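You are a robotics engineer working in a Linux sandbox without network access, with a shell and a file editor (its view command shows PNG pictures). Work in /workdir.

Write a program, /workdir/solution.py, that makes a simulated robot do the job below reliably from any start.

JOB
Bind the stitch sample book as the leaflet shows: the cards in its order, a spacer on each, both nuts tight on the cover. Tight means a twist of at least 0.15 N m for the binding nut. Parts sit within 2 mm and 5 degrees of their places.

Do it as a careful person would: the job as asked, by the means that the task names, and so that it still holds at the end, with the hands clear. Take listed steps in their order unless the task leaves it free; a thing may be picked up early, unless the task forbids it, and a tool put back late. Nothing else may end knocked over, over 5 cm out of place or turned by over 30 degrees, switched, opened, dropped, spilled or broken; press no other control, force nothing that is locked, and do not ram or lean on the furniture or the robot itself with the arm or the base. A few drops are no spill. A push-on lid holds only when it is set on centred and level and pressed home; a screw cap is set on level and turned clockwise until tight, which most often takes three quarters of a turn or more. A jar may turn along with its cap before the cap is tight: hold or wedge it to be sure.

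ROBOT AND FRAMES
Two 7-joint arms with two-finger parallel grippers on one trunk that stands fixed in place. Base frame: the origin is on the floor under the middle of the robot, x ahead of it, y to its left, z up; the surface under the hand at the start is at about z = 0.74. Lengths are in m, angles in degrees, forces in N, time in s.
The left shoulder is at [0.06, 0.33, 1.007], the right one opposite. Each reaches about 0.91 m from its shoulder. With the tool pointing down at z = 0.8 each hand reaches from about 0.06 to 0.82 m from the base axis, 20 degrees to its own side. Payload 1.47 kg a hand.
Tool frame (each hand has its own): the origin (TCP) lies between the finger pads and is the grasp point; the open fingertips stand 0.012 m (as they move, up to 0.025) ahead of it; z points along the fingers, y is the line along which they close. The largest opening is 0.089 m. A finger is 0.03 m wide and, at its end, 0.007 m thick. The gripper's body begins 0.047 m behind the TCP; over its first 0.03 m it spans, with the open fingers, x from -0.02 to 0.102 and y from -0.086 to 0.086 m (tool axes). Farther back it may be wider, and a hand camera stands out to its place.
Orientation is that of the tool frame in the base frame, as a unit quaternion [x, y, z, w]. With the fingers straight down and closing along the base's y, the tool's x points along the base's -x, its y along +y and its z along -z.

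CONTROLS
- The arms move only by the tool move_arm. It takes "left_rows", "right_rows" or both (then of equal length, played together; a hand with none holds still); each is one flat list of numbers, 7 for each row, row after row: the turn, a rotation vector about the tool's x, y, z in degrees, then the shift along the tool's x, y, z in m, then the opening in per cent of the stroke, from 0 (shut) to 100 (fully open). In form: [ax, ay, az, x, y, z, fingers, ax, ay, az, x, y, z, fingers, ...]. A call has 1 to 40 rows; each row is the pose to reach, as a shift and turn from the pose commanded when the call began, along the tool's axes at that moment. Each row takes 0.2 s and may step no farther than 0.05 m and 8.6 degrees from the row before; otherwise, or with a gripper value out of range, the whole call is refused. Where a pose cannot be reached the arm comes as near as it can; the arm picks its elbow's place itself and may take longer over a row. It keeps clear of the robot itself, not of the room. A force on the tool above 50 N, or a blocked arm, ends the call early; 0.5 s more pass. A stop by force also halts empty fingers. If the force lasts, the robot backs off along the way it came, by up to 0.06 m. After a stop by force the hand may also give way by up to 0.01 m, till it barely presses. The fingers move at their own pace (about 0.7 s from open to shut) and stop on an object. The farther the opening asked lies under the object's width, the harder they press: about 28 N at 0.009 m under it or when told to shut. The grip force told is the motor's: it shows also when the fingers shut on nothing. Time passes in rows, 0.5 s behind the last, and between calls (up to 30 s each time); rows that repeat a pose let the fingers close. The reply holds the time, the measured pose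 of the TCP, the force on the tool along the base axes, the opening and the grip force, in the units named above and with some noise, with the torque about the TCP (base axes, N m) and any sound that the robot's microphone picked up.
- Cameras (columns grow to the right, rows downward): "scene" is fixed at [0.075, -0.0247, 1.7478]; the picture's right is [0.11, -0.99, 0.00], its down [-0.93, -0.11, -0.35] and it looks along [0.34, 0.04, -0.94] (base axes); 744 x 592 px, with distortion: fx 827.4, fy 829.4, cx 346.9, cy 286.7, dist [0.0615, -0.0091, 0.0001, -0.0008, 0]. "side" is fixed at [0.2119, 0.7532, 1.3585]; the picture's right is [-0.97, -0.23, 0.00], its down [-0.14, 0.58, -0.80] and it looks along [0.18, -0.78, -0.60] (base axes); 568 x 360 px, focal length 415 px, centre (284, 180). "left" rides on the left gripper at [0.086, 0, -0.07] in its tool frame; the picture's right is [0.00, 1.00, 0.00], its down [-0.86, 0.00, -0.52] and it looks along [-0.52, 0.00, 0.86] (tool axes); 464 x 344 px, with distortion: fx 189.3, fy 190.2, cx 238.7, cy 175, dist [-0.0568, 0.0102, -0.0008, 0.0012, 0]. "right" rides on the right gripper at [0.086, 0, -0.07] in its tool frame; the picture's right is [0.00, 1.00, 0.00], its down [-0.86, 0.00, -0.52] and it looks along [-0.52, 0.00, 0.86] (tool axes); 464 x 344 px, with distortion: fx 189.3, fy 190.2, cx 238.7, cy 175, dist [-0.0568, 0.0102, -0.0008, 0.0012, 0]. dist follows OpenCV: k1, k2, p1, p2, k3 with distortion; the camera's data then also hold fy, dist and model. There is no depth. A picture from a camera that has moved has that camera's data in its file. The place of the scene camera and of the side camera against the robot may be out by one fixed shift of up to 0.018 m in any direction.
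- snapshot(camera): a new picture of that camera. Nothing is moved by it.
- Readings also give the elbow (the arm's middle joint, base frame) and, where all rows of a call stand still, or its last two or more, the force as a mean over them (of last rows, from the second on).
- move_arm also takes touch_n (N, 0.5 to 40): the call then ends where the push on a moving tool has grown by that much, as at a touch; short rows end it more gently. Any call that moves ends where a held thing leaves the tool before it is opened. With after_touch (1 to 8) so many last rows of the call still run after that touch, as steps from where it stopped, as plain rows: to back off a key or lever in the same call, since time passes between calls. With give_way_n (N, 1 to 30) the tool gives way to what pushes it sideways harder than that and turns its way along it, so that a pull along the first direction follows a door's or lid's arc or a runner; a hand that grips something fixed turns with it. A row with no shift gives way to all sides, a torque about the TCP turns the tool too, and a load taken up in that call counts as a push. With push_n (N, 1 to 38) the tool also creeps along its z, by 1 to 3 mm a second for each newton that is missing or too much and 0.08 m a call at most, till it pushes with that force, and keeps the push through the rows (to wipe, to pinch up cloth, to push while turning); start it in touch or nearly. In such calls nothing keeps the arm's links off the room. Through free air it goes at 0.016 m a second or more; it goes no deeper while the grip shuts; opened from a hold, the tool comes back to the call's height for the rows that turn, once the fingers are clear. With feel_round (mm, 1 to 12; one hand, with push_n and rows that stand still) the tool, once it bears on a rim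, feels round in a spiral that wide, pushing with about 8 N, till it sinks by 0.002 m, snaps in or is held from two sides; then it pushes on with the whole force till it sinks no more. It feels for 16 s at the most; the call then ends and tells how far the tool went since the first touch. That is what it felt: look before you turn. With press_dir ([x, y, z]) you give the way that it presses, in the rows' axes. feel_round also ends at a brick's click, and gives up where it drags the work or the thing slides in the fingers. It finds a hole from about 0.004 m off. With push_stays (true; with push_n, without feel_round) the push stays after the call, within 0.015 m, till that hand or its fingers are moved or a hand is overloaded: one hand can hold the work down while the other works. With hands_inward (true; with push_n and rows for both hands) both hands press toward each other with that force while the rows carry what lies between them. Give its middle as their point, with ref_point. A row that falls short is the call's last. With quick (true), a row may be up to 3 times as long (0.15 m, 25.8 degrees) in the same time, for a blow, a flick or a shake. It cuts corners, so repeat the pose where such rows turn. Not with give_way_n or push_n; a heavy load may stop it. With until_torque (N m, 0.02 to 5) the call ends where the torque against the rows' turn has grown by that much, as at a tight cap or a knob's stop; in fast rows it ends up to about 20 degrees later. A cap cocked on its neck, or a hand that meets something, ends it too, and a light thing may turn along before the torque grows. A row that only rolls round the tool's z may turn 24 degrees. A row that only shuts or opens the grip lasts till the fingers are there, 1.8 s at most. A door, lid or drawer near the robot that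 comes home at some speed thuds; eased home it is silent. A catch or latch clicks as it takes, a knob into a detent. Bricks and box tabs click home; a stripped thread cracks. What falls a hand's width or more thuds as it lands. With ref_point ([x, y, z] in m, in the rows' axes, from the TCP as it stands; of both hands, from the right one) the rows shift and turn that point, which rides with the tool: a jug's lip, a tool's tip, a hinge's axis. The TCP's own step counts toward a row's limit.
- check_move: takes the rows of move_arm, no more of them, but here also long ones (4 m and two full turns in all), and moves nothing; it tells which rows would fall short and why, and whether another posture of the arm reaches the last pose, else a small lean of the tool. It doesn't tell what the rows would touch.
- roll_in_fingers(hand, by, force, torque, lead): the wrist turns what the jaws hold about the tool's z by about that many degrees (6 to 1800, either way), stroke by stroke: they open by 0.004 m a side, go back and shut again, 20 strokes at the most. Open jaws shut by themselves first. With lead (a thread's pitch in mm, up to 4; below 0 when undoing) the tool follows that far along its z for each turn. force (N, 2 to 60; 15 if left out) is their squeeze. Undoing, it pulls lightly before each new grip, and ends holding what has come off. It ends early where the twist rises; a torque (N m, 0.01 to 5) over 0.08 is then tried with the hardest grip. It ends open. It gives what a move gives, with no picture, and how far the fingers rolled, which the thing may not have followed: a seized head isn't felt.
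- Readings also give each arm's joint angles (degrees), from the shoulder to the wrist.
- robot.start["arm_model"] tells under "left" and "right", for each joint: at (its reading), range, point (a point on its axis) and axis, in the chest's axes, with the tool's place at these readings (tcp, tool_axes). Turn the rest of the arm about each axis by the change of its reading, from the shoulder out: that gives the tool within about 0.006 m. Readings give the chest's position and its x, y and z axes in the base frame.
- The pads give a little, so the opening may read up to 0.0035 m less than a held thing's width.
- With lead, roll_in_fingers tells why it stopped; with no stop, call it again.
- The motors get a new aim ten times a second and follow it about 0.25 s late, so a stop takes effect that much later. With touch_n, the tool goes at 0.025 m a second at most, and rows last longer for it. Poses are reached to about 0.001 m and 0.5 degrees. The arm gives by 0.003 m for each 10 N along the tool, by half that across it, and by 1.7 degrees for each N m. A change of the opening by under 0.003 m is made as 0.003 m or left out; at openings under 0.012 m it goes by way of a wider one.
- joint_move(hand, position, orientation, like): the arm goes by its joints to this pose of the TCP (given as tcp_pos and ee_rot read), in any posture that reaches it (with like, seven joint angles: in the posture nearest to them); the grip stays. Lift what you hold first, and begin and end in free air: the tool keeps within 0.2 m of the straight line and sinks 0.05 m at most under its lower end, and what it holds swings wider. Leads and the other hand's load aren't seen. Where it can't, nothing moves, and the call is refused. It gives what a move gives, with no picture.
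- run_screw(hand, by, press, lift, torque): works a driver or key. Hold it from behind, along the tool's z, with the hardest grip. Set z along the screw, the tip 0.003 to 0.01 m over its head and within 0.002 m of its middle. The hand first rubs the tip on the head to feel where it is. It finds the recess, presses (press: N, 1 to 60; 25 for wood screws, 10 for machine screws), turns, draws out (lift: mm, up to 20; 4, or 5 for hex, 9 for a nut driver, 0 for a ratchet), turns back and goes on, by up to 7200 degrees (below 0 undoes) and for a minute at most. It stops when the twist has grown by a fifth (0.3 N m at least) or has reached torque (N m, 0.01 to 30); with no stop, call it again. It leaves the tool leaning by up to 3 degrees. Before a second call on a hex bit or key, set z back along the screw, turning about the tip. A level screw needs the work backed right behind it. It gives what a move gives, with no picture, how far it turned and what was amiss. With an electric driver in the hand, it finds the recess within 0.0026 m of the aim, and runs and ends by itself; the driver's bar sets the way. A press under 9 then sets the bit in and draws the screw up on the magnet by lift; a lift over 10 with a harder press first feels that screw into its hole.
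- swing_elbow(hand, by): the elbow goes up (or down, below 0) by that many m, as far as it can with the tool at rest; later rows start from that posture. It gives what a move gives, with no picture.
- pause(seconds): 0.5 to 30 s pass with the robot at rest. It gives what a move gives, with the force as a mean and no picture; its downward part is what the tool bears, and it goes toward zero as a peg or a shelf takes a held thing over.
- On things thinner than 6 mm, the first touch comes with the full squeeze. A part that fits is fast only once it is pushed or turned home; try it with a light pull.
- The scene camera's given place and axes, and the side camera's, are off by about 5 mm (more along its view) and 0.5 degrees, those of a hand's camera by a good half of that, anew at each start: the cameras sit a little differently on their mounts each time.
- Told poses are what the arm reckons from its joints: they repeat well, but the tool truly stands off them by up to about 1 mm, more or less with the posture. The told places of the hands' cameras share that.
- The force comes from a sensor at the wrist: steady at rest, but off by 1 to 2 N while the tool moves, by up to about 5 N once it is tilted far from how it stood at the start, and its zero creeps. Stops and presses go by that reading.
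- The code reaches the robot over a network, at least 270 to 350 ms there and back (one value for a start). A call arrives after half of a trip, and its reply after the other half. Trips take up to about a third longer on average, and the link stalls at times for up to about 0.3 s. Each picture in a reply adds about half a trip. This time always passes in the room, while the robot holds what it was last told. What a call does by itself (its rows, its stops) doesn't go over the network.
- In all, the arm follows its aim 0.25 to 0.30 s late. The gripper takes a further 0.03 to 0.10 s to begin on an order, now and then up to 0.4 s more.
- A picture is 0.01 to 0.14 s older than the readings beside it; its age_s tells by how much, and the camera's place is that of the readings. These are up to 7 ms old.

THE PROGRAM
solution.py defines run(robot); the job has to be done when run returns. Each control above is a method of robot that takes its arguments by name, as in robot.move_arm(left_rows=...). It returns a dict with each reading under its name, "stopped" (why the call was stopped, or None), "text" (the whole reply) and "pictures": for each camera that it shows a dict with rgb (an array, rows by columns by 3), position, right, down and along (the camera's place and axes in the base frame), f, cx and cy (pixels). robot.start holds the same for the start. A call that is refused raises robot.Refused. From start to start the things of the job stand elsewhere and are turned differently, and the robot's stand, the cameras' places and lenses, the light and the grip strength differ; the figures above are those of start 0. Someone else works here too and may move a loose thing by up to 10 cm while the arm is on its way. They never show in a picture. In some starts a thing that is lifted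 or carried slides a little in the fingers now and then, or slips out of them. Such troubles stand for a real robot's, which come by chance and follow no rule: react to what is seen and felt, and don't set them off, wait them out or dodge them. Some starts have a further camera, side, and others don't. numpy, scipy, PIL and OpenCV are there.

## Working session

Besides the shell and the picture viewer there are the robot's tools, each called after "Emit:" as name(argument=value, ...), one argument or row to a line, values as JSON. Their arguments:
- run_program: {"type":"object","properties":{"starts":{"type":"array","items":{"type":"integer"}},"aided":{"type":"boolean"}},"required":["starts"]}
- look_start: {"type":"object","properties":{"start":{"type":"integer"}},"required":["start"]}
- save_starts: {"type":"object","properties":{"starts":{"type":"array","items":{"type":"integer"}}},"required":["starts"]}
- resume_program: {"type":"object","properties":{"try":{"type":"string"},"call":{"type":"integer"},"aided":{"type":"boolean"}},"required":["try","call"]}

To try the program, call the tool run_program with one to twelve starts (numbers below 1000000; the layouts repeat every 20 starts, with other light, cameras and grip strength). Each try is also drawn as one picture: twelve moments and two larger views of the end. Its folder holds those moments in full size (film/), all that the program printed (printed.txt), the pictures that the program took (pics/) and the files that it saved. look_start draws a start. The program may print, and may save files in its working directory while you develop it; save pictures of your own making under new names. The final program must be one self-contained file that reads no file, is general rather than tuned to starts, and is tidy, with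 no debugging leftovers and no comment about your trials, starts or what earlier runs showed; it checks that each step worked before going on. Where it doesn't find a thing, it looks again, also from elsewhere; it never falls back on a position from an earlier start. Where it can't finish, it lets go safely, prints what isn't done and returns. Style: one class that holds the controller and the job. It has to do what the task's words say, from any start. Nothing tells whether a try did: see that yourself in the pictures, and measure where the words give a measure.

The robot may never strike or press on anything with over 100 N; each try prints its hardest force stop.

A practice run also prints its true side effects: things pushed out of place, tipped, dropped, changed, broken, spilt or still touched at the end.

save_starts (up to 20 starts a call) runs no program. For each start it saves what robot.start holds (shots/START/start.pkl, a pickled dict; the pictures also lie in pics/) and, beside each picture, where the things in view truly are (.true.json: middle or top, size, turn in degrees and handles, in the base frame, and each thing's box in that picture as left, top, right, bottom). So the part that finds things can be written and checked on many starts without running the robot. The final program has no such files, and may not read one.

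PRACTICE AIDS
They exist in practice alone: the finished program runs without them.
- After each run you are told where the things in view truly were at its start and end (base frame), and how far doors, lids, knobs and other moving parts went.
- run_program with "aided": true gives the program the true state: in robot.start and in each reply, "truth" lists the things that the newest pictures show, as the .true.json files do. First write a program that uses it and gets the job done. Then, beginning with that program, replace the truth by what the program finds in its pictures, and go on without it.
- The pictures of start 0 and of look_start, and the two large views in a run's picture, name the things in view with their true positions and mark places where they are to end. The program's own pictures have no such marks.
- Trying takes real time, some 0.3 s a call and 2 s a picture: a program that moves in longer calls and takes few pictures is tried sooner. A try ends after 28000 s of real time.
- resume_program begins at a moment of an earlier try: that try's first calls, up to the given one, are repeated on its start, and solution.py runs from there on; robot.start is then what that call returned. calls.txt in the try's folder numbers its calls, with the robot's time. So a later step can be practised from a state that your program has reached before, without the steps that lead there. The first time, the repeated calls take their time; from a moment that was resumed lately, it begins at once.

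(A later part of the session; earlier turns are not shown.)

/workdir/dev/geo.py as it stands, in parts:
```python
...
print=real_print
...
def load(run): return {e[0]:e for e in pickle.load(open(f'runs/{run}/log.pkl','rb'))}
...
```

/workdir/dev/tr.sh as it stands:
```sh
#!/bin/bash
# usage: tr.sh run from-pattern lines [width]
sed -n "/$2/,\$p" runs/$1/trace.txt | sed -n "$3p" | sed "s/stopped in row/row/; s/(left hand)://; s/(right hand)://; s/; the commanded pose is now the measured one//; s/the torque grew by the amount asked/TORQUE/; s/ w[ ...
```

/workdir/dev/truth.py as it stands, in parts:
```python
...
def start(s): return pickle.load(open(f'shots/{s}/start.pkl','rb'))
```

```bash
cd /workdir; cat src/b_find.py
```

```text
# ---------------------------------------------------------------- finding things

def peaks(score, floor, radius, count):
    """The rows and columns of the highest peaks that stand this many cells apart."""
    highest = cv2.dilate(score, np.ones((2 * radius + 1,) * 2, np.uint8))
    rows, columns = np.nonzero((score >= highest) & (score > floor))
    order = np.argsort(-score[rows, columns])[:count]
    return zip(rows[order], columns[order])


def askew(first, second):
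    """The angle between the lengths of two flat parts."""
    return np.arccos(min(1.0, abs(first[:3, 0] @ second[:3, 0]))) / DEG


def in_line(first, second, across, degrees):
    """Whether two flat parts' poses differ by little more than a shift along their length."""
    x, y, _ = carried(inverse(levelled(first)), second[:3, 3])
    return abs(x) < 0.06 and abs(y) < across and askew(first, second) < degrees


def distinct(fits, same):
    kept = []
    for found in sorted(fits, key=lambda found: -found.support):
        if not any(same(other.pose, found.pose) for other in kept):
            kept.append(found)
    return kept


def sweep(view, shape, centre, radius, count):
    """Level poses round a place, best first, at which the picture shows an outline like the shape's."""
    cell, border, sketch = 0.002, 45, STRIP_SKETCH if shape is SPACER else PLATE_SKETCH
    offsets = steps(radius + shape.length / 2, cell)
    rgb, free = rectify(view, shift(*centre), offsets, offsets)
    maps = np.pad(edge_maps(rgb, free, 3, shape.colour), ((0, 0), (border, border), (border, border)))
    score, yaws = np.zeros(free.shape, np.float32), np.zeros(free.shape)
    for yaw in range(0, 180, 3):
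        corners = np.round(carried(turn('z', yaw), sketch[:, :3])[:, :2] / cell).astype(int) + border
        total = np.zeros_like(score)
        for direction, (column, row) in zip(direction_bin(carried(turn('z', yaw), sketch[:, 3:])), corners):
            total += maps[direction, row:row + len(offsets), column:column + len(offsets)]
        yaws[total > score] = yaw
        score = np.maximum(score, total)
    score *= np.maximum(*np.abs(np.meshgrid(offsets, offsets))) <= radius
    spots = [SimpleNamespace(support=score[row, column],
                             pose=shift(*centre) @ shift(offsets[column], offsets[row]) @ turn('z', yaws[row, column]))
             for row, column in peaks(score / len(sketch), 0.2, 3, 4 * count)]
    return [spot.pose for spot in distinct(spots, lambda *poses: in_line(*poses, 0.005, 7))[:count]]


def shade(view, found):
    """The log colour of a card's or cover's face against its own white, or None."""
    face, white = (colour_at(view, carried(found.pose, points)) for points in (found.shape.face, found.shape.white))
    return None if face is None or white is None else face - white


def looks_right(view, found):
    """Whether the colours at a flat part's fitted pose suit its shape."""
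    face = colour_at(view, carried(found.pose, found.shape.face))
    if face is None:
        return False
    if found.shape is SPACER:
        return np.linalg.norm(tint(face) - TAN) < 0.3
    if found.shape is BACK:
        around = colour_at(view, carried(found.pose, patch(steps(48, 8), (-38, 38))))
        pixels = project(view, carried(found.pose, BACK.face))
        plain = np.log(np.maximum(sample(view.rgb, pixels[visible(view, pixels)]).mean(1), 1)).std() < 0.25
        return around is not None and plain and face[0] < around[0] - 0.25
    against = shade(view, found)
    if against is None:
        return False
    if found.shape is COVER:
        return against.mean() < -0.6 and tint(against).max() < 0
    return against.max() < 0.25 and np.linalg.norm(tint(against)) > 0.2


def tilted_fit(views, shape, pose):
    """Fits a flat part that the first view shows near a level pose, however high and tilted it lies."""
    chance, count = np.random.default_rng(0), 3000
    changes = chance.normal(0, (10, 3, 0, 7, 7, 3), (count, 6))
    changes[::3, 3] = chance.uniform(-1, 1, count // 3) * (90 if shape is SPACER else 50)
    poses = changed(np.array([slid(views[0], pose, pose[2, 3] + rise * MM) for rise in chance.triangular(-14, -4, 40, count)]),
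                    changes)
    if shape is not SPACER:
        poses[::2] = poses[::2] @ turn('z', 180)
    for spread, reach in ((5, 1), (5, 0.7), (3, 0.5), (3, 0.35), (3, 0.2)):
        poses = likeliest(views, shape, poses, 24, spread)
        changes = chance.normal(0, (8, 3, 4, 24 if shape is SPACER else 8, 4, 2), (720, 6))
        poses = np.concatenate([poses, changed(np.tile(poses, (30, 1, 1)), reach * changes)])
    found = best(fit(views, shape, guess, (3, 3, 3, 6, 3, 2)) for guess in likeliest(views, shape, poses, 8)[::7])
    if shape is SPACER and found.pose[2, 2] < 0:
        found.pose = found.pose @ shift(z=-shape.height) @ turn('x', 180)
    return found


def level_fit(view, shape, pose):
    options = [fit([view], shape, pose @ turn('z', half), (3, 3, 4, 0.5, 0.5, 2))
               for half in ((0,) if shape.white is None else (0, 180))]
    return best(option for option in options if looks_right(view, option))


def find_flat(views, shape, centre, radius, count, tilted=False):
    """The flat parts of a shape that lie within a radius of a place, best first; level ones only, unless asked."""
    fits = []
    for first, view in enumerate(views):
        for pose in sweep(view, shape, centre, radius, count):
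            if any(found.support > 0.85 and apart(slid(view, found.pose, centre[2]), pose) < 0.006 for found in fits):
                continue
            found = tilted_fit(views[first:] + views[:first], shape, pose) if tilted else level_fit(view, shape, pose)
            if found and found.support > (0.74 if shape is not BACK and not tilted else 0.6) and looks_right(view, found):
                found.tint = tint(shade(view, found)) if shape is CARD else None
                fits.append(found)
    return distinct(fits, lambda *poses: in_line(*poses, 0.008, 8))


def brass_only(view):
    """The view with brass shown white and all else black."""
    rgb = cv2.GaussianBlur(view.rgb, (0, 0), 0.7)
    glare = np.clip((rgb.max(-1) - 180) / 50, 0, 1)
    brass = np.clip((tint(np.log(rgb + 4))[..., 1] + 0.3 * glare - 0.42) / 0.2, 0, 1) * np.clip(rgb[..., 0] / 25 - 1, 0, 1)
    return SimpleNamespace(**{**vars(view), 'rgb': np.dstack([100 * brass.astype(np.float32)] * 3), 'maps': {}})


def brass_spots(brass, centre, radius, count):
    """Places, best first, where there is a round spot of brass of a nut's size."""
    cell = 0.0015
    offsets = steps(radius, cell)
    rgb, free = rectify(brass, shift(*centre), offsets, offsets)
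    amount, free = rgb[..., 0] / 100, free.astype(np.float32)
    x, y = np.meshgrid(steps(0.024, cell), steps(0.024, cell))
    distance, sector = np.hypot(x, y), np.floor(np.arctan2(y, x) / (np.pi / 4)) % 8

    def mean(mask):
        kernel = mask.astype(np.float32)
        return cv2.filter2D(amount * free, -1, kernel) / np.maximum(cv2.filter2D(free, -1, kernel), 0.6 * mask.sum())

    around = np.sort([mean((distance > 0.018) & (distance < 0.024) & (sector == k)) for k in range(8)], 0)[-3]
    score = (mean(distance < 0.012) - around).astype(np.float32)
    return [shift(*centre) @ shift(offsets[column], offsets[row]) for row, column in peaks(score, 0.25, 8, count)]


def brass_share(views, pose):
    """The share of a nut's outline that has more brass just inside it than just outside."""
    falls = []
    for view in views:
        _, pixels, across = seen_edges(view, NUT, NUT.edges, pose, view.camera)
        pairs = np.stack([pixels + step * sharpness(view, pose) * across for step in (-3, 3)], 1)[:len(NUT_RIM)]
        level = brass_level(np.maximum(sample(view.rgb, pairs), 0), np.full(len(pairs), True))
        falls += list((level[:, 0] - level[:, 1])[visible(view, pairs).all(1)])
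    return np.clip(np.array(falls) / 0.25, 0, 1).sum() / max(len(falls), 16)


def find_nuts(views, centre, radius, count, rises=(0,)):
    """The nuts within a radius of a place, best first; rises (mm) are heights to try against the place's."""
    brass, fits = [brass_only(view) for view in views], []
    for view in brass:
        for spot in brass_spots(view, centre, radius, count):
            if any(apart(slid(view, found.pose @ KNOB, centre[2]), spot) < 0.01 for found in fits):
                continue
            middles = np.concatenate([variations(slid(view, spot, centre[2] + rise * MM), steps(3, 1.5), steps(3, 1.5))
                                      for rise in rises])
            middles = likeliest(brass, NUT, middles @ inverse(KNOB), 40) @ KNOB
            options = []
            for tilt, ways, sway, handicap in NUT_LIES[:None if len(views) > 1 else 2]:
                guesses = np.concatenate([middles @ turn('z', way * 360 / ways) @ turn('x', tilt) @ inverse(KNOB)
                                          for way in range(ways)])
                found = best(fit(views, NUT, guess, (2, 2, 2, 1, sway, 0), reaches=(2, 1.5, 1, 0.8))
                             for guess in likeliest(brass, NUT, guesses, 3, 1))
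                found.support -= handicap
                options.append(found)
            found = best(options)
            found.options, found.share = options, brass_share(views, found.pose)  # DEV
            if found.support > 0.48 and brass_share(views, found.pose) > 0.95:
                found.tint = None
                fits.append(found)
    return distinct(fits, lambda *poses: apart(*poses) < 0.015)


def posts_side(views, poses):
    """Above zero where the posts stand on the +y side of the back cover's pose in each view, else below."""
    evidence = 0.0
    for (view, book), side, x in itertools.product(zip(views, poses), (1, -1), (50, -50)):
        post, left, right = (colour_at(view, carried(book, box((x + dx,), (side * 20 + dy,), np.arange(24, 40, 2)) * MM))
                             for dx, dy in ((0, 0), (6, 6), (-6, -6)))
        if post is not None and left is not None and right is not None:
            evidence += side * max(0.0, tint(post)[1] - max(tint(left)[1], tint(right)[1]))
    return evidence


def find_post(view, guess):
    """The pose of a post's tip, seen from straight above against the dark cover, or None."""
    offsets = steps(0.006, 0.00025)
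    rgb, free = rectify(view, guess @ shift(z=-PILOT), offsets, offsets)
    brass = rgb[..., 0] - rgb[..., 2]
    low, high = np.percentile(brass, (30, 97))
    weight = np.clip((brass - low) / (high - low + 1e-6) * 2.5 - 0.5, 0, 1)
    if not free.all() or high - low < 15 or not 8 < weight.sum() * 0.25 ** 2 < 45:
        return None
    return guess @ shift(weight.sum(0) @ offsets / weight.sum(), weight.sum(1) @ offsets / weight.sum())


def find_hole(view, guess):
    """The pose of a nut's top by its dark hole, which lies in a guess's plane and near its x axis, or None."""
    xs, ys = steps(0.012, 0.00025), steps(0.007, 0.00025)
    light, (x, y) = rectify(view, guess, xs, ys)[0].sum(-1) + 12, np.meshgrid(xs, ys)
    dip = cv2.GaussianBlur(np.log(light), (0, 0), 12) - cv2.GaussianBlur(np.log(light), (0, 0), 5)
    deepest = np.argmax(dip * (np.abs(x) < 0.007) * (np.abs(y) < 0.003))
    distance = np.hypot(x - x.flat[deepest], y - y.flat[deepest])
    weight = np.clip(0.75 - light / np.median(light[(distance > 0.004) & (distance < 0.006)]), 0, 1) * (distance < 0.0038)
    note('hole', weight.sum() * 0.25 ** 2)  # DEV
    if not 1.2 < weight.sum() * 0.25 ** 2 < 14:
        return None
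    return guess @ shift(np.average(x, weights=weight), np.average(y, weights=weight))


def find_leaflet(view, foot):
    """Fits the leaflet, which stands on the table somewhere near a pose for the middle of its foot."""
    guesses = variations(foot, steps(240, 8), steps(96, 6), yaw=steps(24, 2)) @ LEAFLET_SLOPE
    fits = []
    for rough in likeliest([view], LEAFLET, guesses, 6, 7):
        near = variations(rough @ inverse(LEAFLET_SLOPE), steps(9, 3), steps(9, 3), steps(6, 3), yaw=steps(2, 1))
        fits.append(fit([view], LEAFLET, likeliest([view], LEAFLET, near @ LEAFLET_SLOPE, 1)[0], (4, 4, 4, 1, 1, 1)))
    return best(fits)


def read_order(view, leaflet, tints):
    """The cards' tints in the order of the leaflet's steps 2 to 6, or None where that isn't plain."""
    strength, counts = np.linalg.norm(tints, axis=1), []
    for step in range(1, SAMPLES + 1):
        left, bottom = -201 + 100.5 * (step % 4), 186 - 89 * (step // 4)
        rgb, free = rectify(view, leaflet, (left + np.arange(4, 97, 0.7)) * MM, (bottom + np.arange(22, 68, 0.7)) * MM)
        if free.mean() < 0.9:
            return None
        colours = np.log(rgb[free] + 4)
        paper = np.median(colours[colours.sum(1) >= np.percentile(colours.sum(1), 80)], 0)
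        seen = tint(colours - paper)
        along = seen @ tints.T / strength
        off_hue = np.arccos(np.clip(along / (np.linalg.norm(seen, axis=1, keepdims=True) + 1e-9), -1, 1)) / DEG
        counts.append((np.clip(along / strength - 0.3, 0, 0.7) ** 2 * np.exp(-(off_hue / 16) ** 2)).sum(0))
    shares = np.array(counts) / (np.sum(counts, 0) + 1e-9)
    panels, cards = linear_sum_assignment(-np.log(shares + 1e-3))
    note('shares', np.round(shares[:, cards], 2).tolist())  # DEV
    return tints[cards] if (shares.argmax(0)[cards] == panels).all() else None
```

View /workdir/runs/014_start17/film.png

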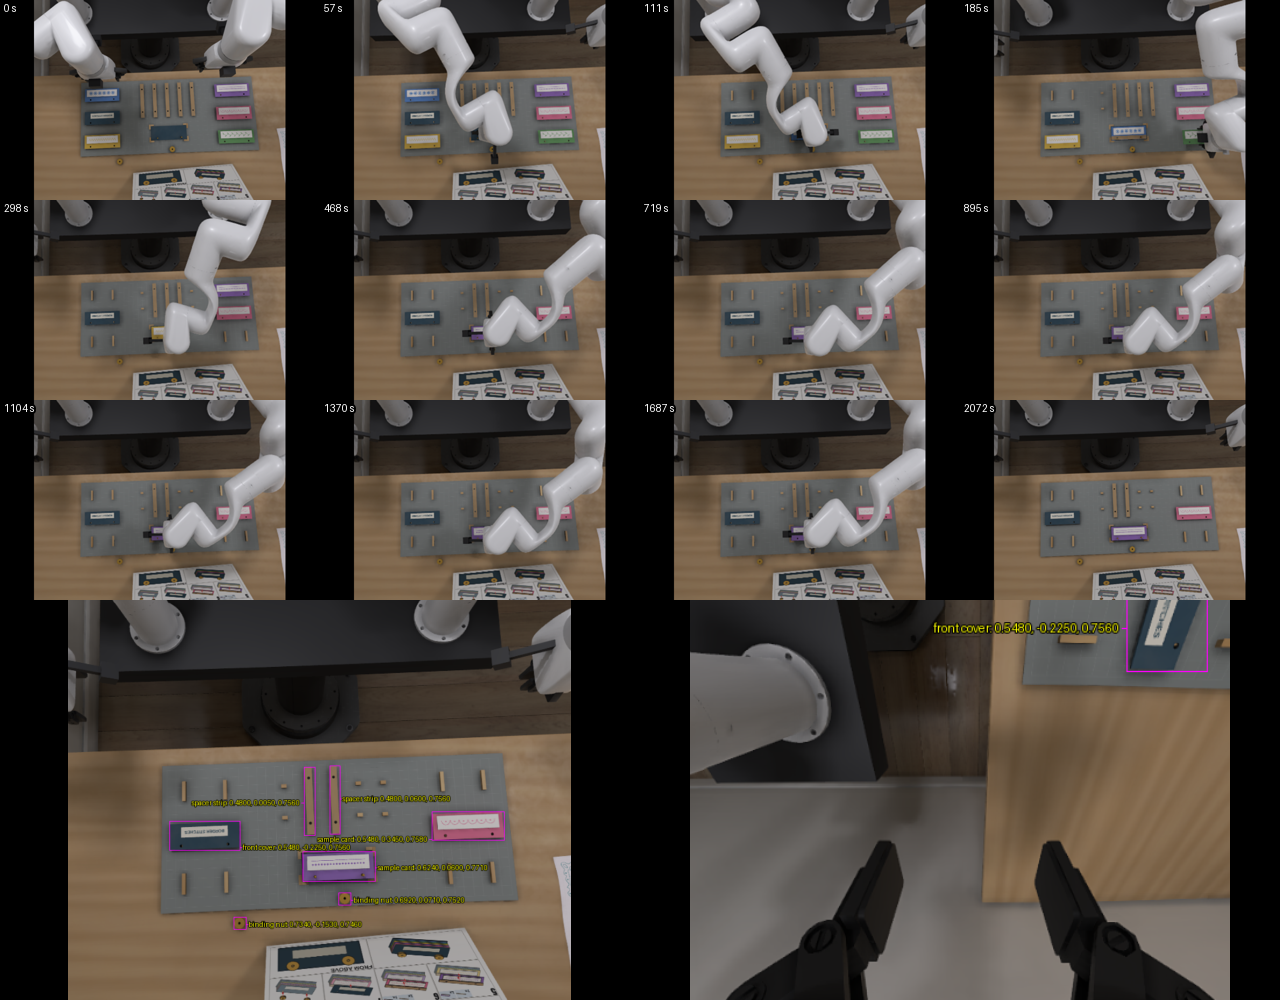

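```bash
cd /workdir; ls runs/014_start17/ runs/014_start17/pics | head -30; cat dev/pics.py; tail -30 runs/014_start17/trace.txt | cut -c1-170; sed -n 1,140p src/a_vision.py
```

```text
runs/014_start17/:
calls.txt
film
film.png
log.pkl
pics
printed.txt
solution.py
state_ready.pkl
trace.txt

runs/014_start17/pics:
000_left.json
000_left.png
000_right.json
000_right.png
000_scene.json
000_scene.png
000_side.json
000_side.png
004_left.json
004_left.png
009_left.json
009_left.png
011_left.json
011_left.png
014_left.json
014_left.png
024_right.json
024_right.png
# usage: pics.py run cols scale [x0,x1,y0,y1] ids...
exec(open('dev/geo.py').read())
run,cols,sc=sys.argv[1],int(sys.argv[2]),float(sys.argv[3]);ids=sys.argv[4:];crop=None
if ',' in ids[0]: crop=[int(x) for x in ids[0].split(',')];ids=ids[1:]
L=load(run);ims=[]
for i in ids:
    t,c,r,last=L[int(i)];v=make_view(r['pictures'][c]);v.free[:]=1
    ims.append(draw(v,[],sc*(464/v.rgb.shape[1] if crop is None else 1),crop,f'{i} {c}'))
sheet(ims,cols)
   #916 t2028 w6954 l n6 (0.6253 0.06 0.8353) y-90 j34 e[-0.5 0.1 0.7 | -0.26 0.00 0.10] F(0.5 -0.8 0) Tz0.03 g56.0/17    
   #917 t2030 w6956 l n4 (0.6123 0.0596 0.8221) y-91 j32 e[0.2 -0.1 0.9 | 0.07 0.11 -0.15] F(0.1 -0.8 -0.2) Tz0.02 g56.0/17    
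   #918 PIC 127 left
held card 0.62 [0.8 -0.7 -0.6 | 1.09 -0.22 -0.12] [612.3 58.9 807.5 | 0.33 -1.11 -90.53]
jig 0.55 [0.3 -0.4 0.0 | 0.00 0.00 0.56]
   #919 t2033 w6961 l n7 (0.6249 0.06 0.8115) y-90 j34 e[0.2 -0.1 1.1 | 0.02 -0.16 0.04] F(0.2 -0.9 -0.3) Tz0.02 g56.0/16    
   #920 t2035 w6964 l n6 (0.6247 0.0601 0.8016) y-90 j34 e[0.1 0.1 0.6 | 0.10 -0.21 0.03] F(0.3 -1 0.2) Tz0.03 g56.0/16 {'touch_n': 3}   
   #921 PIC 128 left
held card 0.8 [-0.2 0.0 0.5 | -0.26 0.48 -0.01] [624.4 59.5 787.2 | 0.04 0.67 -90.09]
   #922 t2038 w6980 l n7 (0.6247 0.0604 0.7882) y-90 j34 e[-0.2 0.1 0.1 | 0.10 -0.21 0.03] F(0 0 3) Tz0.06 g56.0/17 {'touch_n': 3}  stopped in row 7 (left hand): TOUCH 
   #923 t2040 w6985 l n2 (0.6247 0.0604 0.7882) y-90 j34 e[-0.2 0.1 0.1 | 0.01 -0.13 0.03] F(0.2 -0.6 0.2) Tz0.03 g70.0/0    
   #924 t2042 w6987 l n6 (0.6254 0.0606 0.836) y-90 j35 e[-0.4 -0.6 -0.0 | 0.01 -0.10 0.03] F(0.1 -0.7 0.3) Tz0.03 g70.0/0    
   #925 t2044 w6988 l n3 (0.6487 0.0594 0.8356) y-90 j37 e[0.2 -0.1 0.4 | 0.00 0.00 -0.35] F(0.1 -0.8 0.2) Tz0.03 g0.0/20    
   #926 t2046 w6991 l n8 (0.6485 0.0597 0.7983) y-91 j36 e[-0.1 0.1 0.0 | 0.00 0.16 -0.35] F(0.2 -0.6 0.3) Tz0.03 g0.0/21 {'touch_n': 4}   
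   #927 t2048 w6998 l n4 (0.6486 0.0595 0.7964) y-91 j36 e[0.1 -0.0 -0.0 | 0.00 0.00 -0.35] F(0.4 -0.7 0.6) Tz0.03 g0.0/22 {'touch_n': 4}  stopped in row 4 (left hand): T
pressed 6 0 2.1
   #928 t2052 w7022 l n15 (0.6485 0.059 0.7964) y-90 j36 e[0.6 0.1 -1.2 | 0.00 0.16 -0.35] F(0.8 -2.1 2.5) Tz0.02 g0.0/22    
   #929 t2053 w7030 l n2 (0.6485 0.0591 0.7962) y-91 j36 e[0.5 0.1 -3.9 | 0.08 0.08 -0.35] F(-0.6 -1.1 6.5) Tz0.03 g0.0/22 {'touch_n': 5}   
pressed 6 0 1.9
   #930 t2057 w7050 l n15 (0.649 0.059 0.7962) y-90 j36 e[0.6 -0.4 -5.1 | 0.24 0.08 -0.35] F(0.7 -1.5 7.9) Tz0.04 g0.0/22    
   #931 t2058 w7056 l n1 (0.649 0.059 0.7962) y-91 j36 e[0.6 -0.4 -3.9 | 0.24 0.08 -0.35] F(0.6 -1.4 8) Tz0.03 g0.0/22 {'touch_n': 5}   
pressed 6 0 1.9
   #932 t2062 w7078 l n15 (0.6491 0.059 0.7961) y-91 j37 e[0.6 -0.5 -5.0 | 0.08 0.24 0.13] F(0 -0.9 9.4) Tz0.03 g0.0/22    
   #933 t2063 w7084 l n1 (0.6491 0.059 0.7961) y-91 j37 e[0.6 -0.5 -3.8 | 0.08 0.24 0.13] F(0 -0.9 9.4) Tz0.03 g0.0/22 {'touch_n': 5}   
   #934 t2065 w7091 l n5 (0.6479 0.06 0.8339) y-91 j38 e[-0.4 0.7 2.1 | -0.08 0.24 0.13] F(0.1 -0.8 0) Tz0.01 g0.0/22    
Stopped because a card would not go onto the posts. Not done: card 4, spacer 4, card 5, spacer 5, the front cover, the first nut, the second nut, trying the first nut aga
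   #935 t2067 w7093 l n2 (0.6479 0.06 0.8339) y-91 j38 e[-0.3 0.6 1.7 | -0.07 -0.45 0.11] F(0.1 -0.7 0.2) Tz0.02 g12.1/0    
   #936 t2068 w7094 l n3 (0.6479 0.06 0.8339) y-91 j38 e[-0.3 0.4 2.1 | -0.05 -0.36 0.09] F(0.1 -0.7 0.2) Tz0.02 g12.1/0    
   #937 t2072 w7098 l n15 (0.3203 0.39 1.009) y-90 j50 e[-0.0 -0.3 0.9 | -0.08 0.08 0.00] F(0.2 -0.7 0.2) Tz0.03 g12.1/0    
wall 7098.309071779251 epoch 1798138667.5233703
"""Binds the stitch sample book: cards and spacers onto the posts, then the cover and two nuts.

Poses are 4x4 matrices. A part's frame lies in the middle of its top face, with x along its
length and y toward its holes. The book's frame is that of the back cover.
"""
import itertools
from types import SimpleNamespace

import cv2
import numpy as np
from scipy.optimize import linear_sum_assignment
from scipy.spatial.transform import Rotation

MM = 0.001
DEG = np.pi / 180

TABLE_GUESS = 0.74          # the table's height, until a finger has felt the back cover
BOARD_DEPTH = 0.003         # the board's top lies this far under the back cover's top
TABLE_DEPTH = 0.009         # and the table this far
REST_HEIGHT = 0.009         # the top of a flat part on its rests stands this far over it
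POST_HEIGHT = 0.041         # and the posts' tips this far
POSTS = (0.05, -0.05)       # where they stand along the book
BOARD = ((-0.38, -0.235), (0.38, 0.085))    # the board's corners in the book's frame
PILOT = 0.003               # the unthreaded length at a post's tip
PITCH = 0.0008
SAMPLES = 5
TIGHT = 0.26                # N m; the job asks for 0.15 at least
STROKE = 0.0888             # the fingers' full opening


# ---------------------------------------------------------------- poses

def frame(rotation=np.eye(3), position=(0, 0, 0)):
    pose = np.eye(4)
    pose[:3, :3], pose[:3, 3] = rotation, position
    return pose


def shift(x=0.0, y=0.0, z=0.0):
    return frame(position=(x, y, z))


def turn(axis, degrees):
    return frame(Rotation.from_euler(axis, degrees, degrees=True).as_matrix())


def twist(vector):
    """The pose of a shift (m) and a rotation vector (rad)."""
    return frame(Rotation.from_rotvec(vector[3:6]).as_matrix(), vector[:3])


def untwist(pose):
    return np.concatenate([pose[:3, 3], Rotation.from_matrix(pose[:3, :3]).as_rotvec()])


def inverse(pose):
    return np.linalg.inv(pose)


def carried(pose, points):
    return np.asarray(points) @ pose[:3, :3].T + pose[:3, 3]


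def yaw_of(pose):
    return np.arctan2(pose[1, 0], pose[0, 0]) / DEG


def tilt_of(pose):
    return np.arccos(min(1.0, abs(pose[2, 2]))) / DEG


def levelled(pose):
    return shift(*pose[:3, 3]) @ turn('z', yaw_of(pose))


def headed(pose, direction):
    """The pose turned about its own z until its x lies as near as it can to a direction."""
    x, y, _ = direction @ pose[:3, :3]
    return pose @ turn('z', np.arctan2(y, x) / DEG)


def at_height(pose, z):
    return shift(z=z - pose[2, 3]) @ pose


def wrapped(degrees):
    return (degrees + 180) % 360 - 180


def apart(first, second):
    """The level distance between two poses."""
    return float(np.linalg.norm(first[:2, 3] - second[:2, 3]))


def changed(poses, changes):
    """Poses after shifts (mm) and turns (degrees) along their own axes, a row of six numbers each."""
    moves = np.tile(np.eye(4), (len(changes), 1, 1))
    moves[:, :3, :3] = Rotation.from_rotvec(changes[:, 3:] * DEG).as_matrix()
    moves[:, :3, 3] = changes[:, :3] * MM
    return poses @ moves


def variations(pose, x=(0,), y=(0,), z=(0,), roll=(0,), pitch=(0,), yaw=(0,)):
    """The pose with every mix of these changes."""
    return changed(pose, np.array(list(itertools.product(x, y, z, roll, pitch, yaw)), float))


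def steps(limit, step):
    count = int(round(limit / step))
    return np.arange(-count, count + 1) * step


def box(xs, ys, zs):
    return np.array(list(itertools.product(xs, ys, zs)), float)


# ---------------------------------------------------------------- shapes
# Measures are given in mm. An edge point is a row of six numbers: its place, and the
# direction that leads off its face.

def segment(start, end, outward, z=0.0, spacing=3.0):
    start, end = np.array(start, float), np.array(end, float)
    length = np.linalg.norm(end - start)
    along = np.linspace(2, length - 2, max(2, int(length / spacing))) / length
    return np.array([[*(start + share * (end - start)) * MM, z * MM, *outward, 0] for share in along])


def outline(x0, x1, y0, y1, z=0.0, spacing=3.0):
    return np.vstack([segment((x0, y0), (x1, y0), (0, -1), z, spacing),
                      segment((x0, y1), (x1, y1), (0, 1), z, spacing),
                      segment((x0, y0), (x0, y1), (-1, 0), z, spacing / 2),
                      segment((x1, y0), (x1, y1), (1, 0), z, spacing / 2)])


def ring(x, y, radius, count=16, hole=True):
    angles = np.arange(count) * 2 * np.pi / count
    spokes = np.column_stack([np.cos(angles), np.sin(angles), np.zeros(count)])
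    return np.hstack([((x, y, 0) + radius * spokes) * MM, -spokes if hole else spokes])
```

```bash
cd /workdir; python3 dev/pics.py 014_start17 3 2 120,360,60,260 32 33 34 35 29 28; dev/tr.sh 014_start17 "^pressed 3" 1,70 150 | grep -v PIC; sed -n 140,250p src/a_vision.py
```

```text
pressed 3 0 -0.9
 #104 t246 l n6 (0.6456 0.0596 0.836) y-90 j70 e[0.0 0.4 -0.0 | 0.32 -0.00 -0.11] F(-0.1 -0.1 -0.2) Tz0.00 g0.0/21 
 #105 t250 l n15 (0.3198 0.3901 1.009) y-90 j85 e[-0.1 0.2 1.0 | 0.24 0.08 0.00] F(0.1 -0.3 -0.4) Tz0.00 g0.0/22 
 #106 t253 r n13 (0.6472 -0.2228 0.8365) y90 j-90 e[0.3 -0.1 0.4 | -0.24 -0.08 0.17] F(-0.1 0.3 -0.6) Tz-0.01 g76.0/0 
survey card 1 ((0.98 [647.7 -224.7 759.6 | 0.13 -0.20 -89.56] 0))
plan (right True False 3.451 False False True [0.0 0.0 15.6 | -0.00 -0.00 0.00])
 #108 t259 r n21 (0.6475 -0.2253 0.8374) y-74 j60 e[0.7 0.4 -0.5 | 0.16 0.02 -0.02] F(-0.3 0.2 -0.3) Tz-0.01 g70.0/0 
 #109 t261 r n4 (0.6479 -0.225 0.8368) y-90 j75 e[0.3 -0.2 0.1 | -0.24 -0.08 0.03] F(-0.3 0.5 -0.5) Tz-0.02 g69.7/0 
 #110 t264 r n13 (0.6482 -0.2252 0.7746) y-90 j73 e[0.5 -0.5 -0.1 | 0.08 -0.08 -0.05] F(-0.4 0.5 -0.6) Tz-0.01 g69.7/0 t4 
 #111 t266 r n2 (0.6479 -0.2251 0.7749) y-90 j73 e[0.4 -0.2 -0.4 | 0.08 -0.08 -0.05] F(-0.3 0.6 -0.4) Tz-0.01 g56.0/17 
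 #112 t269 r n7 (0.6476 -0.2245 0.8362) y-90 j75 e[-0.3 0.1 0.7 | 0.07 -0.06 -0.04] F(-0.3 0.5 -0.9) Tz-0.02 g56.0/17 
 #113 t272 r n11 (0.611 0.0591 0.826) y-90 j106 e[0.1 0.3 -0.1 | 0.08 -0.08 -0.09] F(-0.3 0.6 -0.9) Tz-0.01 g56.0/17 
held card 0.78 [1.1 0.8 0.2 | 0.76 0.07 0.25] [611.6 58.5 810.1 | 0.45 -0.64 -89.27]
jig 0.63 [-0.1 0.2 0.0 | 0.00 0.00 0.01]
 #115 t275 r n7 (0.6232 0.0602 0.815) y-90 j107 e[0.2 -0.3 -0.3 | 0.03 0.01 -0.02] F(-0.3 0.4 -0.8) Tz-0.01 g56.0/17 
 #116 t277 r n6 (0.6229 0.0601 0.8039) y-90 j107 e[0.3 0.1 0.3 | 0.03 0.01 -0.01] F(-0.4 0.4 -0.8) Tz-0.01 g56.0/16 t3 
held card 0.72 [0.0 -0.1 -0.0 | 0.52 -0.14 0.02] [623.3 59.5 788.4 | 0.15 -0.61 -89.54]
 #118 t280 r n11 (0.6231 0.0601 0.7838) y-90 j107 e[0.3 -0.1 -0.0 | 0.03 0.01 -0.01] F(-0.5 0.4 -0.6) Tz-0.01 g56.0/17 t3 
 #119 t282 r n2 (0.6231 0.0602 0.7839) y-90 j107 e[0.2 -0.1 -0.1 | 0.03 0.01 -0.01] F(-0.4 0.4 -0.5) Tz-0.02 g70.0/0 
 #120 t284 r n6 (0.6237 0.0606 0.8366) y-90 j108 e[-0.2 -0.7 0.3 | 0.02 0.01 -0.01] F(-0.5 0.4 -0.6) Tz-0.02 g70.0/0 
 #121 t289 r n21 (0.3459 -0.3509 0.9952) y74 j-37 e[-0.2 -0.4 -0.3 | -0.17 0.11 -0.04] F(-0.2 -0.2 -0.7) Tz-0.02 g70.0/0 
 #122 t291 r n4 (0.3197 -0.3895 1.01) y90 j-54 e[0.5 -0.3 -0.3 | 0.08 -0.08 -0.00] F(-0.4 0.4 -0.5) Tz-0.02 g70.4/0 
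 #123 t295 l n15 (0.6464 0.0599 0.8353) y-90 j69 e[-0.1 0.7 0.7 | -0.08 -0.08 -0.14] F(0.1 -0.1 -0.5) Tz0.01 g0.0/21 
 #124 t298 l n9 (0.6467 0.06 0.7936) y-90 j70 e[-0.2 0.4 -0.4 | -0.08 -0.08 -0.06] F(0.1 -0.2 -0.4) Tz0.02 g0.0/21 t4 
 #125 t299 l n4 (0.6472 0.06 0.7872) y-90 j70 e[-0.2 -0.1 0.0 | 0.00 -0.16 -0.06] F(0.2 -0.2 0.7) Tz0.01 g0.0/21 t4 
pressed 4 0 -2
 #126 t301 l n6 (0.6473 0.0602 0.8361) y-90 j70 e[-0.4 -0.2 -0.1 | 0.00 -0.16 -0.14] F(0.2 -0.3 -0.3) Tz0.01 g0.0/21 
 #127 t303 l n4 (0.6237 0.0401 0.8738) y-90 j67 e[-0.4 -0.3 0.2 | 0.16 0.00 -0.11] F(0 -0.2 0.1) Tz0.01 g88.7/0 
 #129 t305 l n4 (0.6834 0.0902 0.8742) y-90 j73 e[-0.1 -0.3 -0.2 | -0.08 0.24 -0.11] F(-0.2 -0.5 -0.2) Tz0.01 g88.7/0 
 #131 t308 l n6 (0.5628 0.0895 0.8738) y-90 j68 e[-0.2 0.3 0.2 | -0.00 0.16 -0.03] F(-0.3 -0.2 -0.3) Tz0.00 g88.7/0 
survey front cover 1 ()
survey spacer 1 ()
survey nut 1 ((0.67 [692.0 71.1 758.7 | -0.08 0.03 0.00] 0))
survey card 3 ((0.86 [622.0 59.2 765.1 | 0.46 0.18 -90.10] 0))
plan (left True True -5.3 False True True [-0.1 0.1 17.9 | -0.18 -0.41 0.00])
 #133 t317 l n5 (0.6457 0.06 0.8356) y-90 j70 e[-0.4 0.3 0.4 | -0.00 -0.16 0.29] F(-0.1 -0.3 -0.1) Tz0.01 g0.0/23 
 #134 t320 l n9 (0.6464 0.0595 0.7922) y-90 j70 e[0.1 -0.4 0.1 | -0.00 -0.16 0.29] F(-0.1 -0.3 -0.2) Tz0.01 g0.0/22 t4 
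 #135 t321 l n3 (0.6469 0.0593 0.7873) y-90 j70 e[0.3 -0.9 -1.0 | -0.00 -0.16 0.29] F(-0.2 0 1.8) Tz0.01 g0.0/22 t4 
pressed 4 0 -1
 #136 t323 l n6 (0.646 0.0593 0.836) y-90 j71 e[0.3 0.0 -0.0 | -0.00 -0.16 0.29] F(0.1 -0.4 -0.4) Tz0.01 g0.0/23 
 #137 t327 l n14 (0.4799 0.1157 0.8357) y-0 j-19 e[-0.0 -0.5 0.3 | -0.23 -0.11 0.07] F(-0.1 -0.3 -0.3) Tz0.01 g36.0/0 
survey spacer 1 ((0.88 [479.8 60.2 759.2 | -0.04 -0.02 -0.18] 0) (0.87 [479.5 4.9 758.6 | -0.09 0.06 -0.18] 0) (0.76 [480.0 114.9 758.5 | -0.01 -0.03 
plan (left True False 0.288 False False True [-0.0 0.0 19.0 | -0.00 -0.00 0.00])
 #139 t329 l n3 (0.48 0.1146 0.8358) y-0 j-19 e[0.0 0.3 0.2 | -0.23 -0.11 0.02] F(-0.1 -0.4 -0.4) Tz0.00 g30.1/0 
 #140 t332 l n12 (0.48 0.1151 0.7766) y-0 j-14 e[0.0 -0.2 0.4 | -0.23 -0.23 0.02] F(-0.2 -0.2 -0.3) Tz0.01 g30.1/0 t4 
 #141 t334 l n2 (0.4801 0.115 0.7768) y-0 j-14 e[0.1 -0.1 0.2 | -0.23 -0.11 0.02] F(-0.2 -0.2 -0.1) Tz0.01 g16.0/18 
 #142 t336 l n6 (0.4803 0.1147 0.836) y-0 j-20 e[0.3 0.2 -0.0 | -0.18 -0.09 0.01] F(0 -0.3 -0.6) Tz0.00 g16.0/18 
 #143 t340 l n15 (0.6306 0.0599 0.8277) y-90 j70 e[-0.4 -0.5 0.1 | 0.23 -0.05 -0.21] F(0 -0.2 -0.2) Tz0.00 g16.0/18 
held spacer 0.75 [-0.5 -0.1 0.1 | 0.00 0.37 0.02] [630.7 60.5 809.1 | 0.18 0.15 -90.00]
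jig 0.65 [0.1 0.0 0.0 | 0.00 0.00 0.00]
 #145 t343 l n7 (0.6421 0.0592 0.8164) y-90 j70 e[-0.2 0.1 0.4 | -0.01 0.15 -0.23] F(0 -0.2 -0.2) Tz0.01 g16.0/18 
 #146 t345 l n6 (0.6423 0.0587 0.8063) y-90 j71 e[0.4 -0.1 -0.0 | 0.07 0.04 -0.19] F(0 -0.4 -0.1) Tz0.02 g16.0/18 t3 
held spacer 0.73 [0.2 -0.1 0.5 | 0.00 -0.26 0.10] [642.3 59.0 788.1 | -0.48 -0.32 -89.92]
 #148 t348 l n7 (0.6428 0.0587 0.8015) y-90 j71 e[0.4 -0.6 -0.0 | -0.01 0.12 -0.10] F(-0.5 -0.1 0.7) Tz0.00 g16.0/18 t3 row 5 TOUCH 
 #149 t350 l n5 (0.6419 0.0591 0.7925) y-90 j71 e[-0.0 0.3 -0.2 | 0.07 0.04 -0.19] F(-0.2 -0.3 -0.1) Tz0.01 g16.0/18 t4 
 #150 t351 l n2 (0.6419 0.0591 0.7924) y-90 j71 e[-0.0 0.3 -0.1 | 0.15 -0.04 -0.19] F(-0.2 -0.3 0) Tz0.01 g30.1/0 
 #151 t353 l n5 (0.6422 0.0588 0.836) y-90 j71 e[0.3 -0.1 -0.0 | 0.12 -0.03 -0.15] F(-0.1 -0.2 -0.2) Tz0.01 g30.1/0 
 #152 t354 l n3 (0.6462 0.0596 0.8359) y-90 j71 e[0.0 -0.2 0.1 | -0.08 -0.24 0.29] F(0.1 -0.2 -0.4) Tz0.01 g0.0/21 
 #153 t357 l n9 (0.6458 0.0594 0.7947) y-90 j71 e[0.2 0.2 0.6 | -0.08 -0.08 0.29] F(-0.3 -0.2 -0.1) Tz0.02 g0.0/21 t4 
 #154 t359 l n4 (0.6463 0.0591 0.7902) y-90 j71 e[0.5 -0.3 -0.9 | -0.08 -0.24 0.29] F(-0.2 -0.2 1.8) Tz0.03 g0.0/22 t4 
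pressed 5 0 -1.1

def patch(xs, ys, z=0.0):
    return box(xs, ys, [z]) * MM


def slab(length, width, x=0, y=0, z=0):
    """Points all over a level rectangle."""
    xs, ys = (np.linspace(-size / 2, size / 2, int(size / 3) + 2) for size in (length, width))
    return patch(xs + x, ys + y, z)


def mirrored(edges):
    return np.vstack([edges * (sx, sy, 1, sx, sy, 1) for sx in (1, -1) for sy in (1, -1)])


def make_shape(name, size, edges, spine=0, face=None, white=None, colour=None, raised=(), rests=()):
    """spine: where along y the holes lie. face, white: points of its own colour and of its label.
    colour: its tint. raised, rests: slabs that stand on it, and those that it is laid out on."""
    length, width, height = np.array(size) * MM
    return SimpleNamespace(name=name, length=length, width=width, height=height, edges=np.vstack(edges),
                           spine=spine * MM, face=face, white=white, colour=colour,
                           top=np.vstack([slab(*size[:2]), *raised]), rests=rests)


TAN = np.array([0.15, 0.28])    # a spacer's tint
HOLES = [ring(-50, 20, 3), ring(50, 20, 3)]
BARS = [slab(8, 44, x, 0, -3) for x in (-40, 40)]
CARD = make_shape('card', (150, 56, 3), [outline(-75, 75, -28, 28), outline(-66, 66, -23, 7, 2.8), *HOLES], 20,
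                  face=patch(steps(40, 8), (15, 19, 23)), white=patch((-62, -60, 60, 62), steps(9, 3) - 8, 2.8),
                  raised=[slab(132, 30, 0, -8, 2.8)], rests=BARS)
COVER = make_shape('front cover', (150, 56, 3), [outline(-75, 75, -28, 28), outline(-50, 50, -20, 2, 0.2), *HOLES], 20,
                   face=patch(steps(40, 8), (10, 16, 22)), white=patch(steps(45, 9), (-17, -1)), rests=BARS)
SPACER = make_shape('spacer', (150, 16, 3), [outline(-75, 75, -8, 8), ring(-50, 0, 3), ring(50, 0, 3)],
                    face=patch((-66, -60, -36, -24, -12, 0, 12, 24, 36, 60, 66), (-3, 0, 3)), colour=TAN,
                    rests=[slab(8, 12, x, 0, -3) for x in (-35, 35)])
LAYERS = [CARD, SPACER] * SAMPLES + [COVER]
NUT_RIM, NUT_HOLE = ring(0, 0, 12, 36, hole=False), ring(0, 0, 2.3)
NUT = make_shape('nut', (24, 24, 13), [NUT_RIM, NUT_HOLE])
NUT_PROFILE = np.array([(11.7, -0.3), (11.9, -7.5), (6.3, -13)]) * MM     # radius and height of its outer corners
KNOB = shift(z=-0.004)      # the middle of its knurled part
# How a nut can lie: its tilt, the headings to try, how far its heading may sway, and a handicap for rarer ways.
NUT_LIES = ((0, 1, 1, 0), (42, 16, 8, 0.03), (90, 24, 8, 0.03), (180, 1, 1, 0.12))
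JIG = make_shape('jig', (170, 76, 3), [mirrored(np.vstack([
    segment((85, 17), (85, 38), (1, 0), 0, 1.5), segment((64, 38), (85, 38), (0, 1), 0, 1.5)]))],
    raised=[slab(5, 5, x / MM, 20, POST_HEIGHT / MM) for x in POSTS])
BACK = make_shape('back cover', (154, 60, 3),
                  [segment((-62, side * 30), (62, side * 30), (0, side)) for side in (1, -1)]
                  + [segment((side * 77, -15), (side * 77, 15), (side, 0), 0, 1.5) for side in (1, -1)] + [JIG.edges], 20,
                  face=patch(steps(64, 8), (-12, -4, 4, 12)))
LEAFLET = make_shape('leaflet', (420, 306, 0), [outline(-210, 210, 0, 306, 0, 16), outline(16, 186, 12, 79, 0, 8),
                                                outline(46, 157, 23, 48, 0, 8)])
LEAFLET_SLOPE = turn('x', 60)
PLATE_SKETCH = outline(-75.5, 75.5, -28.5, 28.5, 0, 8)
STRIP_SKETCH = np.vstack([outline(-75, 75, -8, 8, 0, 8), ring(-50, 0, 3, 4), ring(50, 0, 3, 4)])


def body(shape, pose, margin=0.0, depth=None):
    x, y = shape.length / 2 + margin, shape.width / 2 + margin
    return carried(pose, box((-x, x), (-y, y), (0, -(shape.height if depth is None else depth))))


def fingertip(gap):
    """How far the fingertips stand ahead of the TCP at an opening."""
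    return float(np.sqrt(0.0564 ** 2 - (gap / 2 - 0.0087) ** 2) - 0.0314)


# ---------------------------------------------------------------- pictures

def make_view(picture):
    axes = Rotation.from_matrix(np.column_stack([picture['right'], picture['down'], picture['along']]))
    rgb = np.asarray(picture['rgb'], np.float32)
    free = np.zeros(rgb.shape[:2], np.uint8)
    free[4:-4, 4:-4] = 1
    return SimpleNamespace(
        rgb=rgb, free=free, camera=frame(axes.as_matrix(), picture['position']), maps={},
        focal=np.array([picture['f'], picture.get('fy', picture['f'])]),
        centre=np.array([picture['cx'], picture['cy']]), distortion=np.array(picture.get('dist', np.zeros(5))))


def project(view, points, camera=None):
    camera = view.camera if camera is None else camera
    local = (np.asarray(points) - camera[:3, 3]) @ camera[:3, :3]
    depth = np.maximum(local[..., 2], 0.002)
    x, y = np.clip(local[..., 0] / depth, -2, 2), np.clip(local[..., 1] / depth, -2, 2)
    k1, k2, p1, p2, k3 = view.distortion
    r = x * x + y * y
    gain = 1 + r * (k1 + r * (k2 + r * k3))
    bent = [x * gain + 2 * p1 * x * y + p2 * (r + 2 * x * x), y * gain + p1 * (r + 2 * y * y) + 2 * p2 * x * y]
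    return np.stack(bent, -1) * view.focal + view.centre


def sharpness(view, pose):
    """Pixels per mm at a place."""
    return view.focal[0] * MM / np.linalg.norm(pose[:3, 3] - view.camera[:3, 3])


def slid(view, pose, z):
    """The pose moved along the line of sight to another height."""
    sight = pose[:3, 3] - view.camera[:3, 3]
    return shift(*sight * (z - pose[2, 3]) / sight[2]) @ pose


def sample(image, pixels, method=cv2.INTER_CUBIC):
    flat = pixels.reshape(len(pixels), -1, 2).astype(np.float32)
    values = cv2.remap(image, flat, None, method, borderMode=cv2.BORDER_CONSTANT)
    return values.reshape(pixels.shape[:-1] + image.shape[2:])


def visible(view, pixels):
    return sample(view.free, pixels, cv2.INTER_NEAREST) > 0
```

View /workdir/v/a.png

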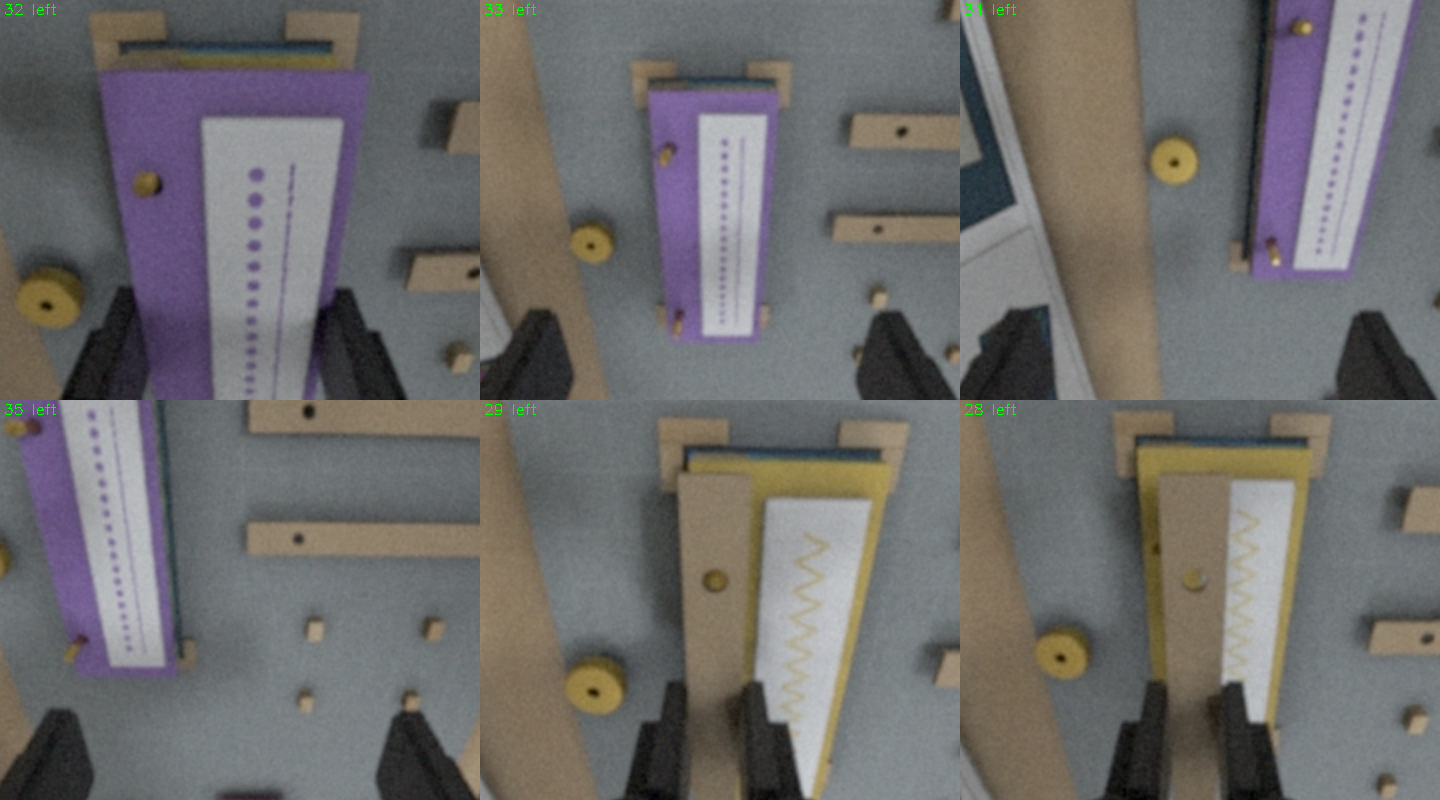

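```bash
cd /workdir; cat > dev/j1.py <<'E'
exec(open('dev/geo.py').read())
run=sys.argv[1]
L=load(run)
for t,c,r,last in L[int(sys.argv[2]):int(sys.argv[3])]:
    if c in('left','right'):
        print(t,c,np.round(last[c+'_tcp_pos'],3),last[c+'_joint angles'],np.round(last[c+'_elbow'],3), last['chest position'])
E
python3 dev/j1.py 014_start17 0 42; python3 - <<'E'
import pickle,numpy as np
s=pickle.load(open('/workdir/shots/17/start.pkl','rb'))
print(s['arm_model']['left'])
E
```

```text
{'at': [38.59, -19.68, -15.53, 122.86, -5.55, 76.38, -154.86], 'range': [[-175.0, 175.0], [-116.0, 118.0], [-175.0, 175.0], [-3.0, 181.0], [-175.0, 175.0], [-95.0, 178.0], [-175.0, 175.0]], 'point': [[0.06, 0.33, 0.0], [0.06, 0.33, 0.0], [-0.0171, 0.3915, 0.2759], [0.0289, 0.3728, 0.2929], [0.3495, 0.2299, 0.2862], [0.3495, 0.2299, 0.2862], [0.4182, 0.1979, 0.189]], 'axis': [[0.0, 0.0, -1.0], [0.6237, 0.7817, 0.0], [0.2632, -0.21, -0.9416], [0.4039, 0.9103, -0.0901], [-0.8788, 0.4135, 0.2383], [0.4266, 0.9044, 0.0038], [0.0011, -0.0047, 1.0]], 'slides': [False, False, False, False, False, False, False], 'tcp': [0.418, 0.1986, 0.0392], 'tool_axes': [[-1.0, 0.0019, 0.0011], [0.0019, 1.0, 0.0047], [-0.0011, 0.0047, -1.0]]}Traceback (most recent call last):
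  File "/workdir/dev/j1.py", line 4, in <module>
    for t,c,r,last in L[int(sys.argv[2]):int(sys.argv[3])]:
                      ~^^^^^^^^^^^^^^^^^^^^^^^^^^^^^^^^^^^
KeyError: slice(0, 42, None)
```

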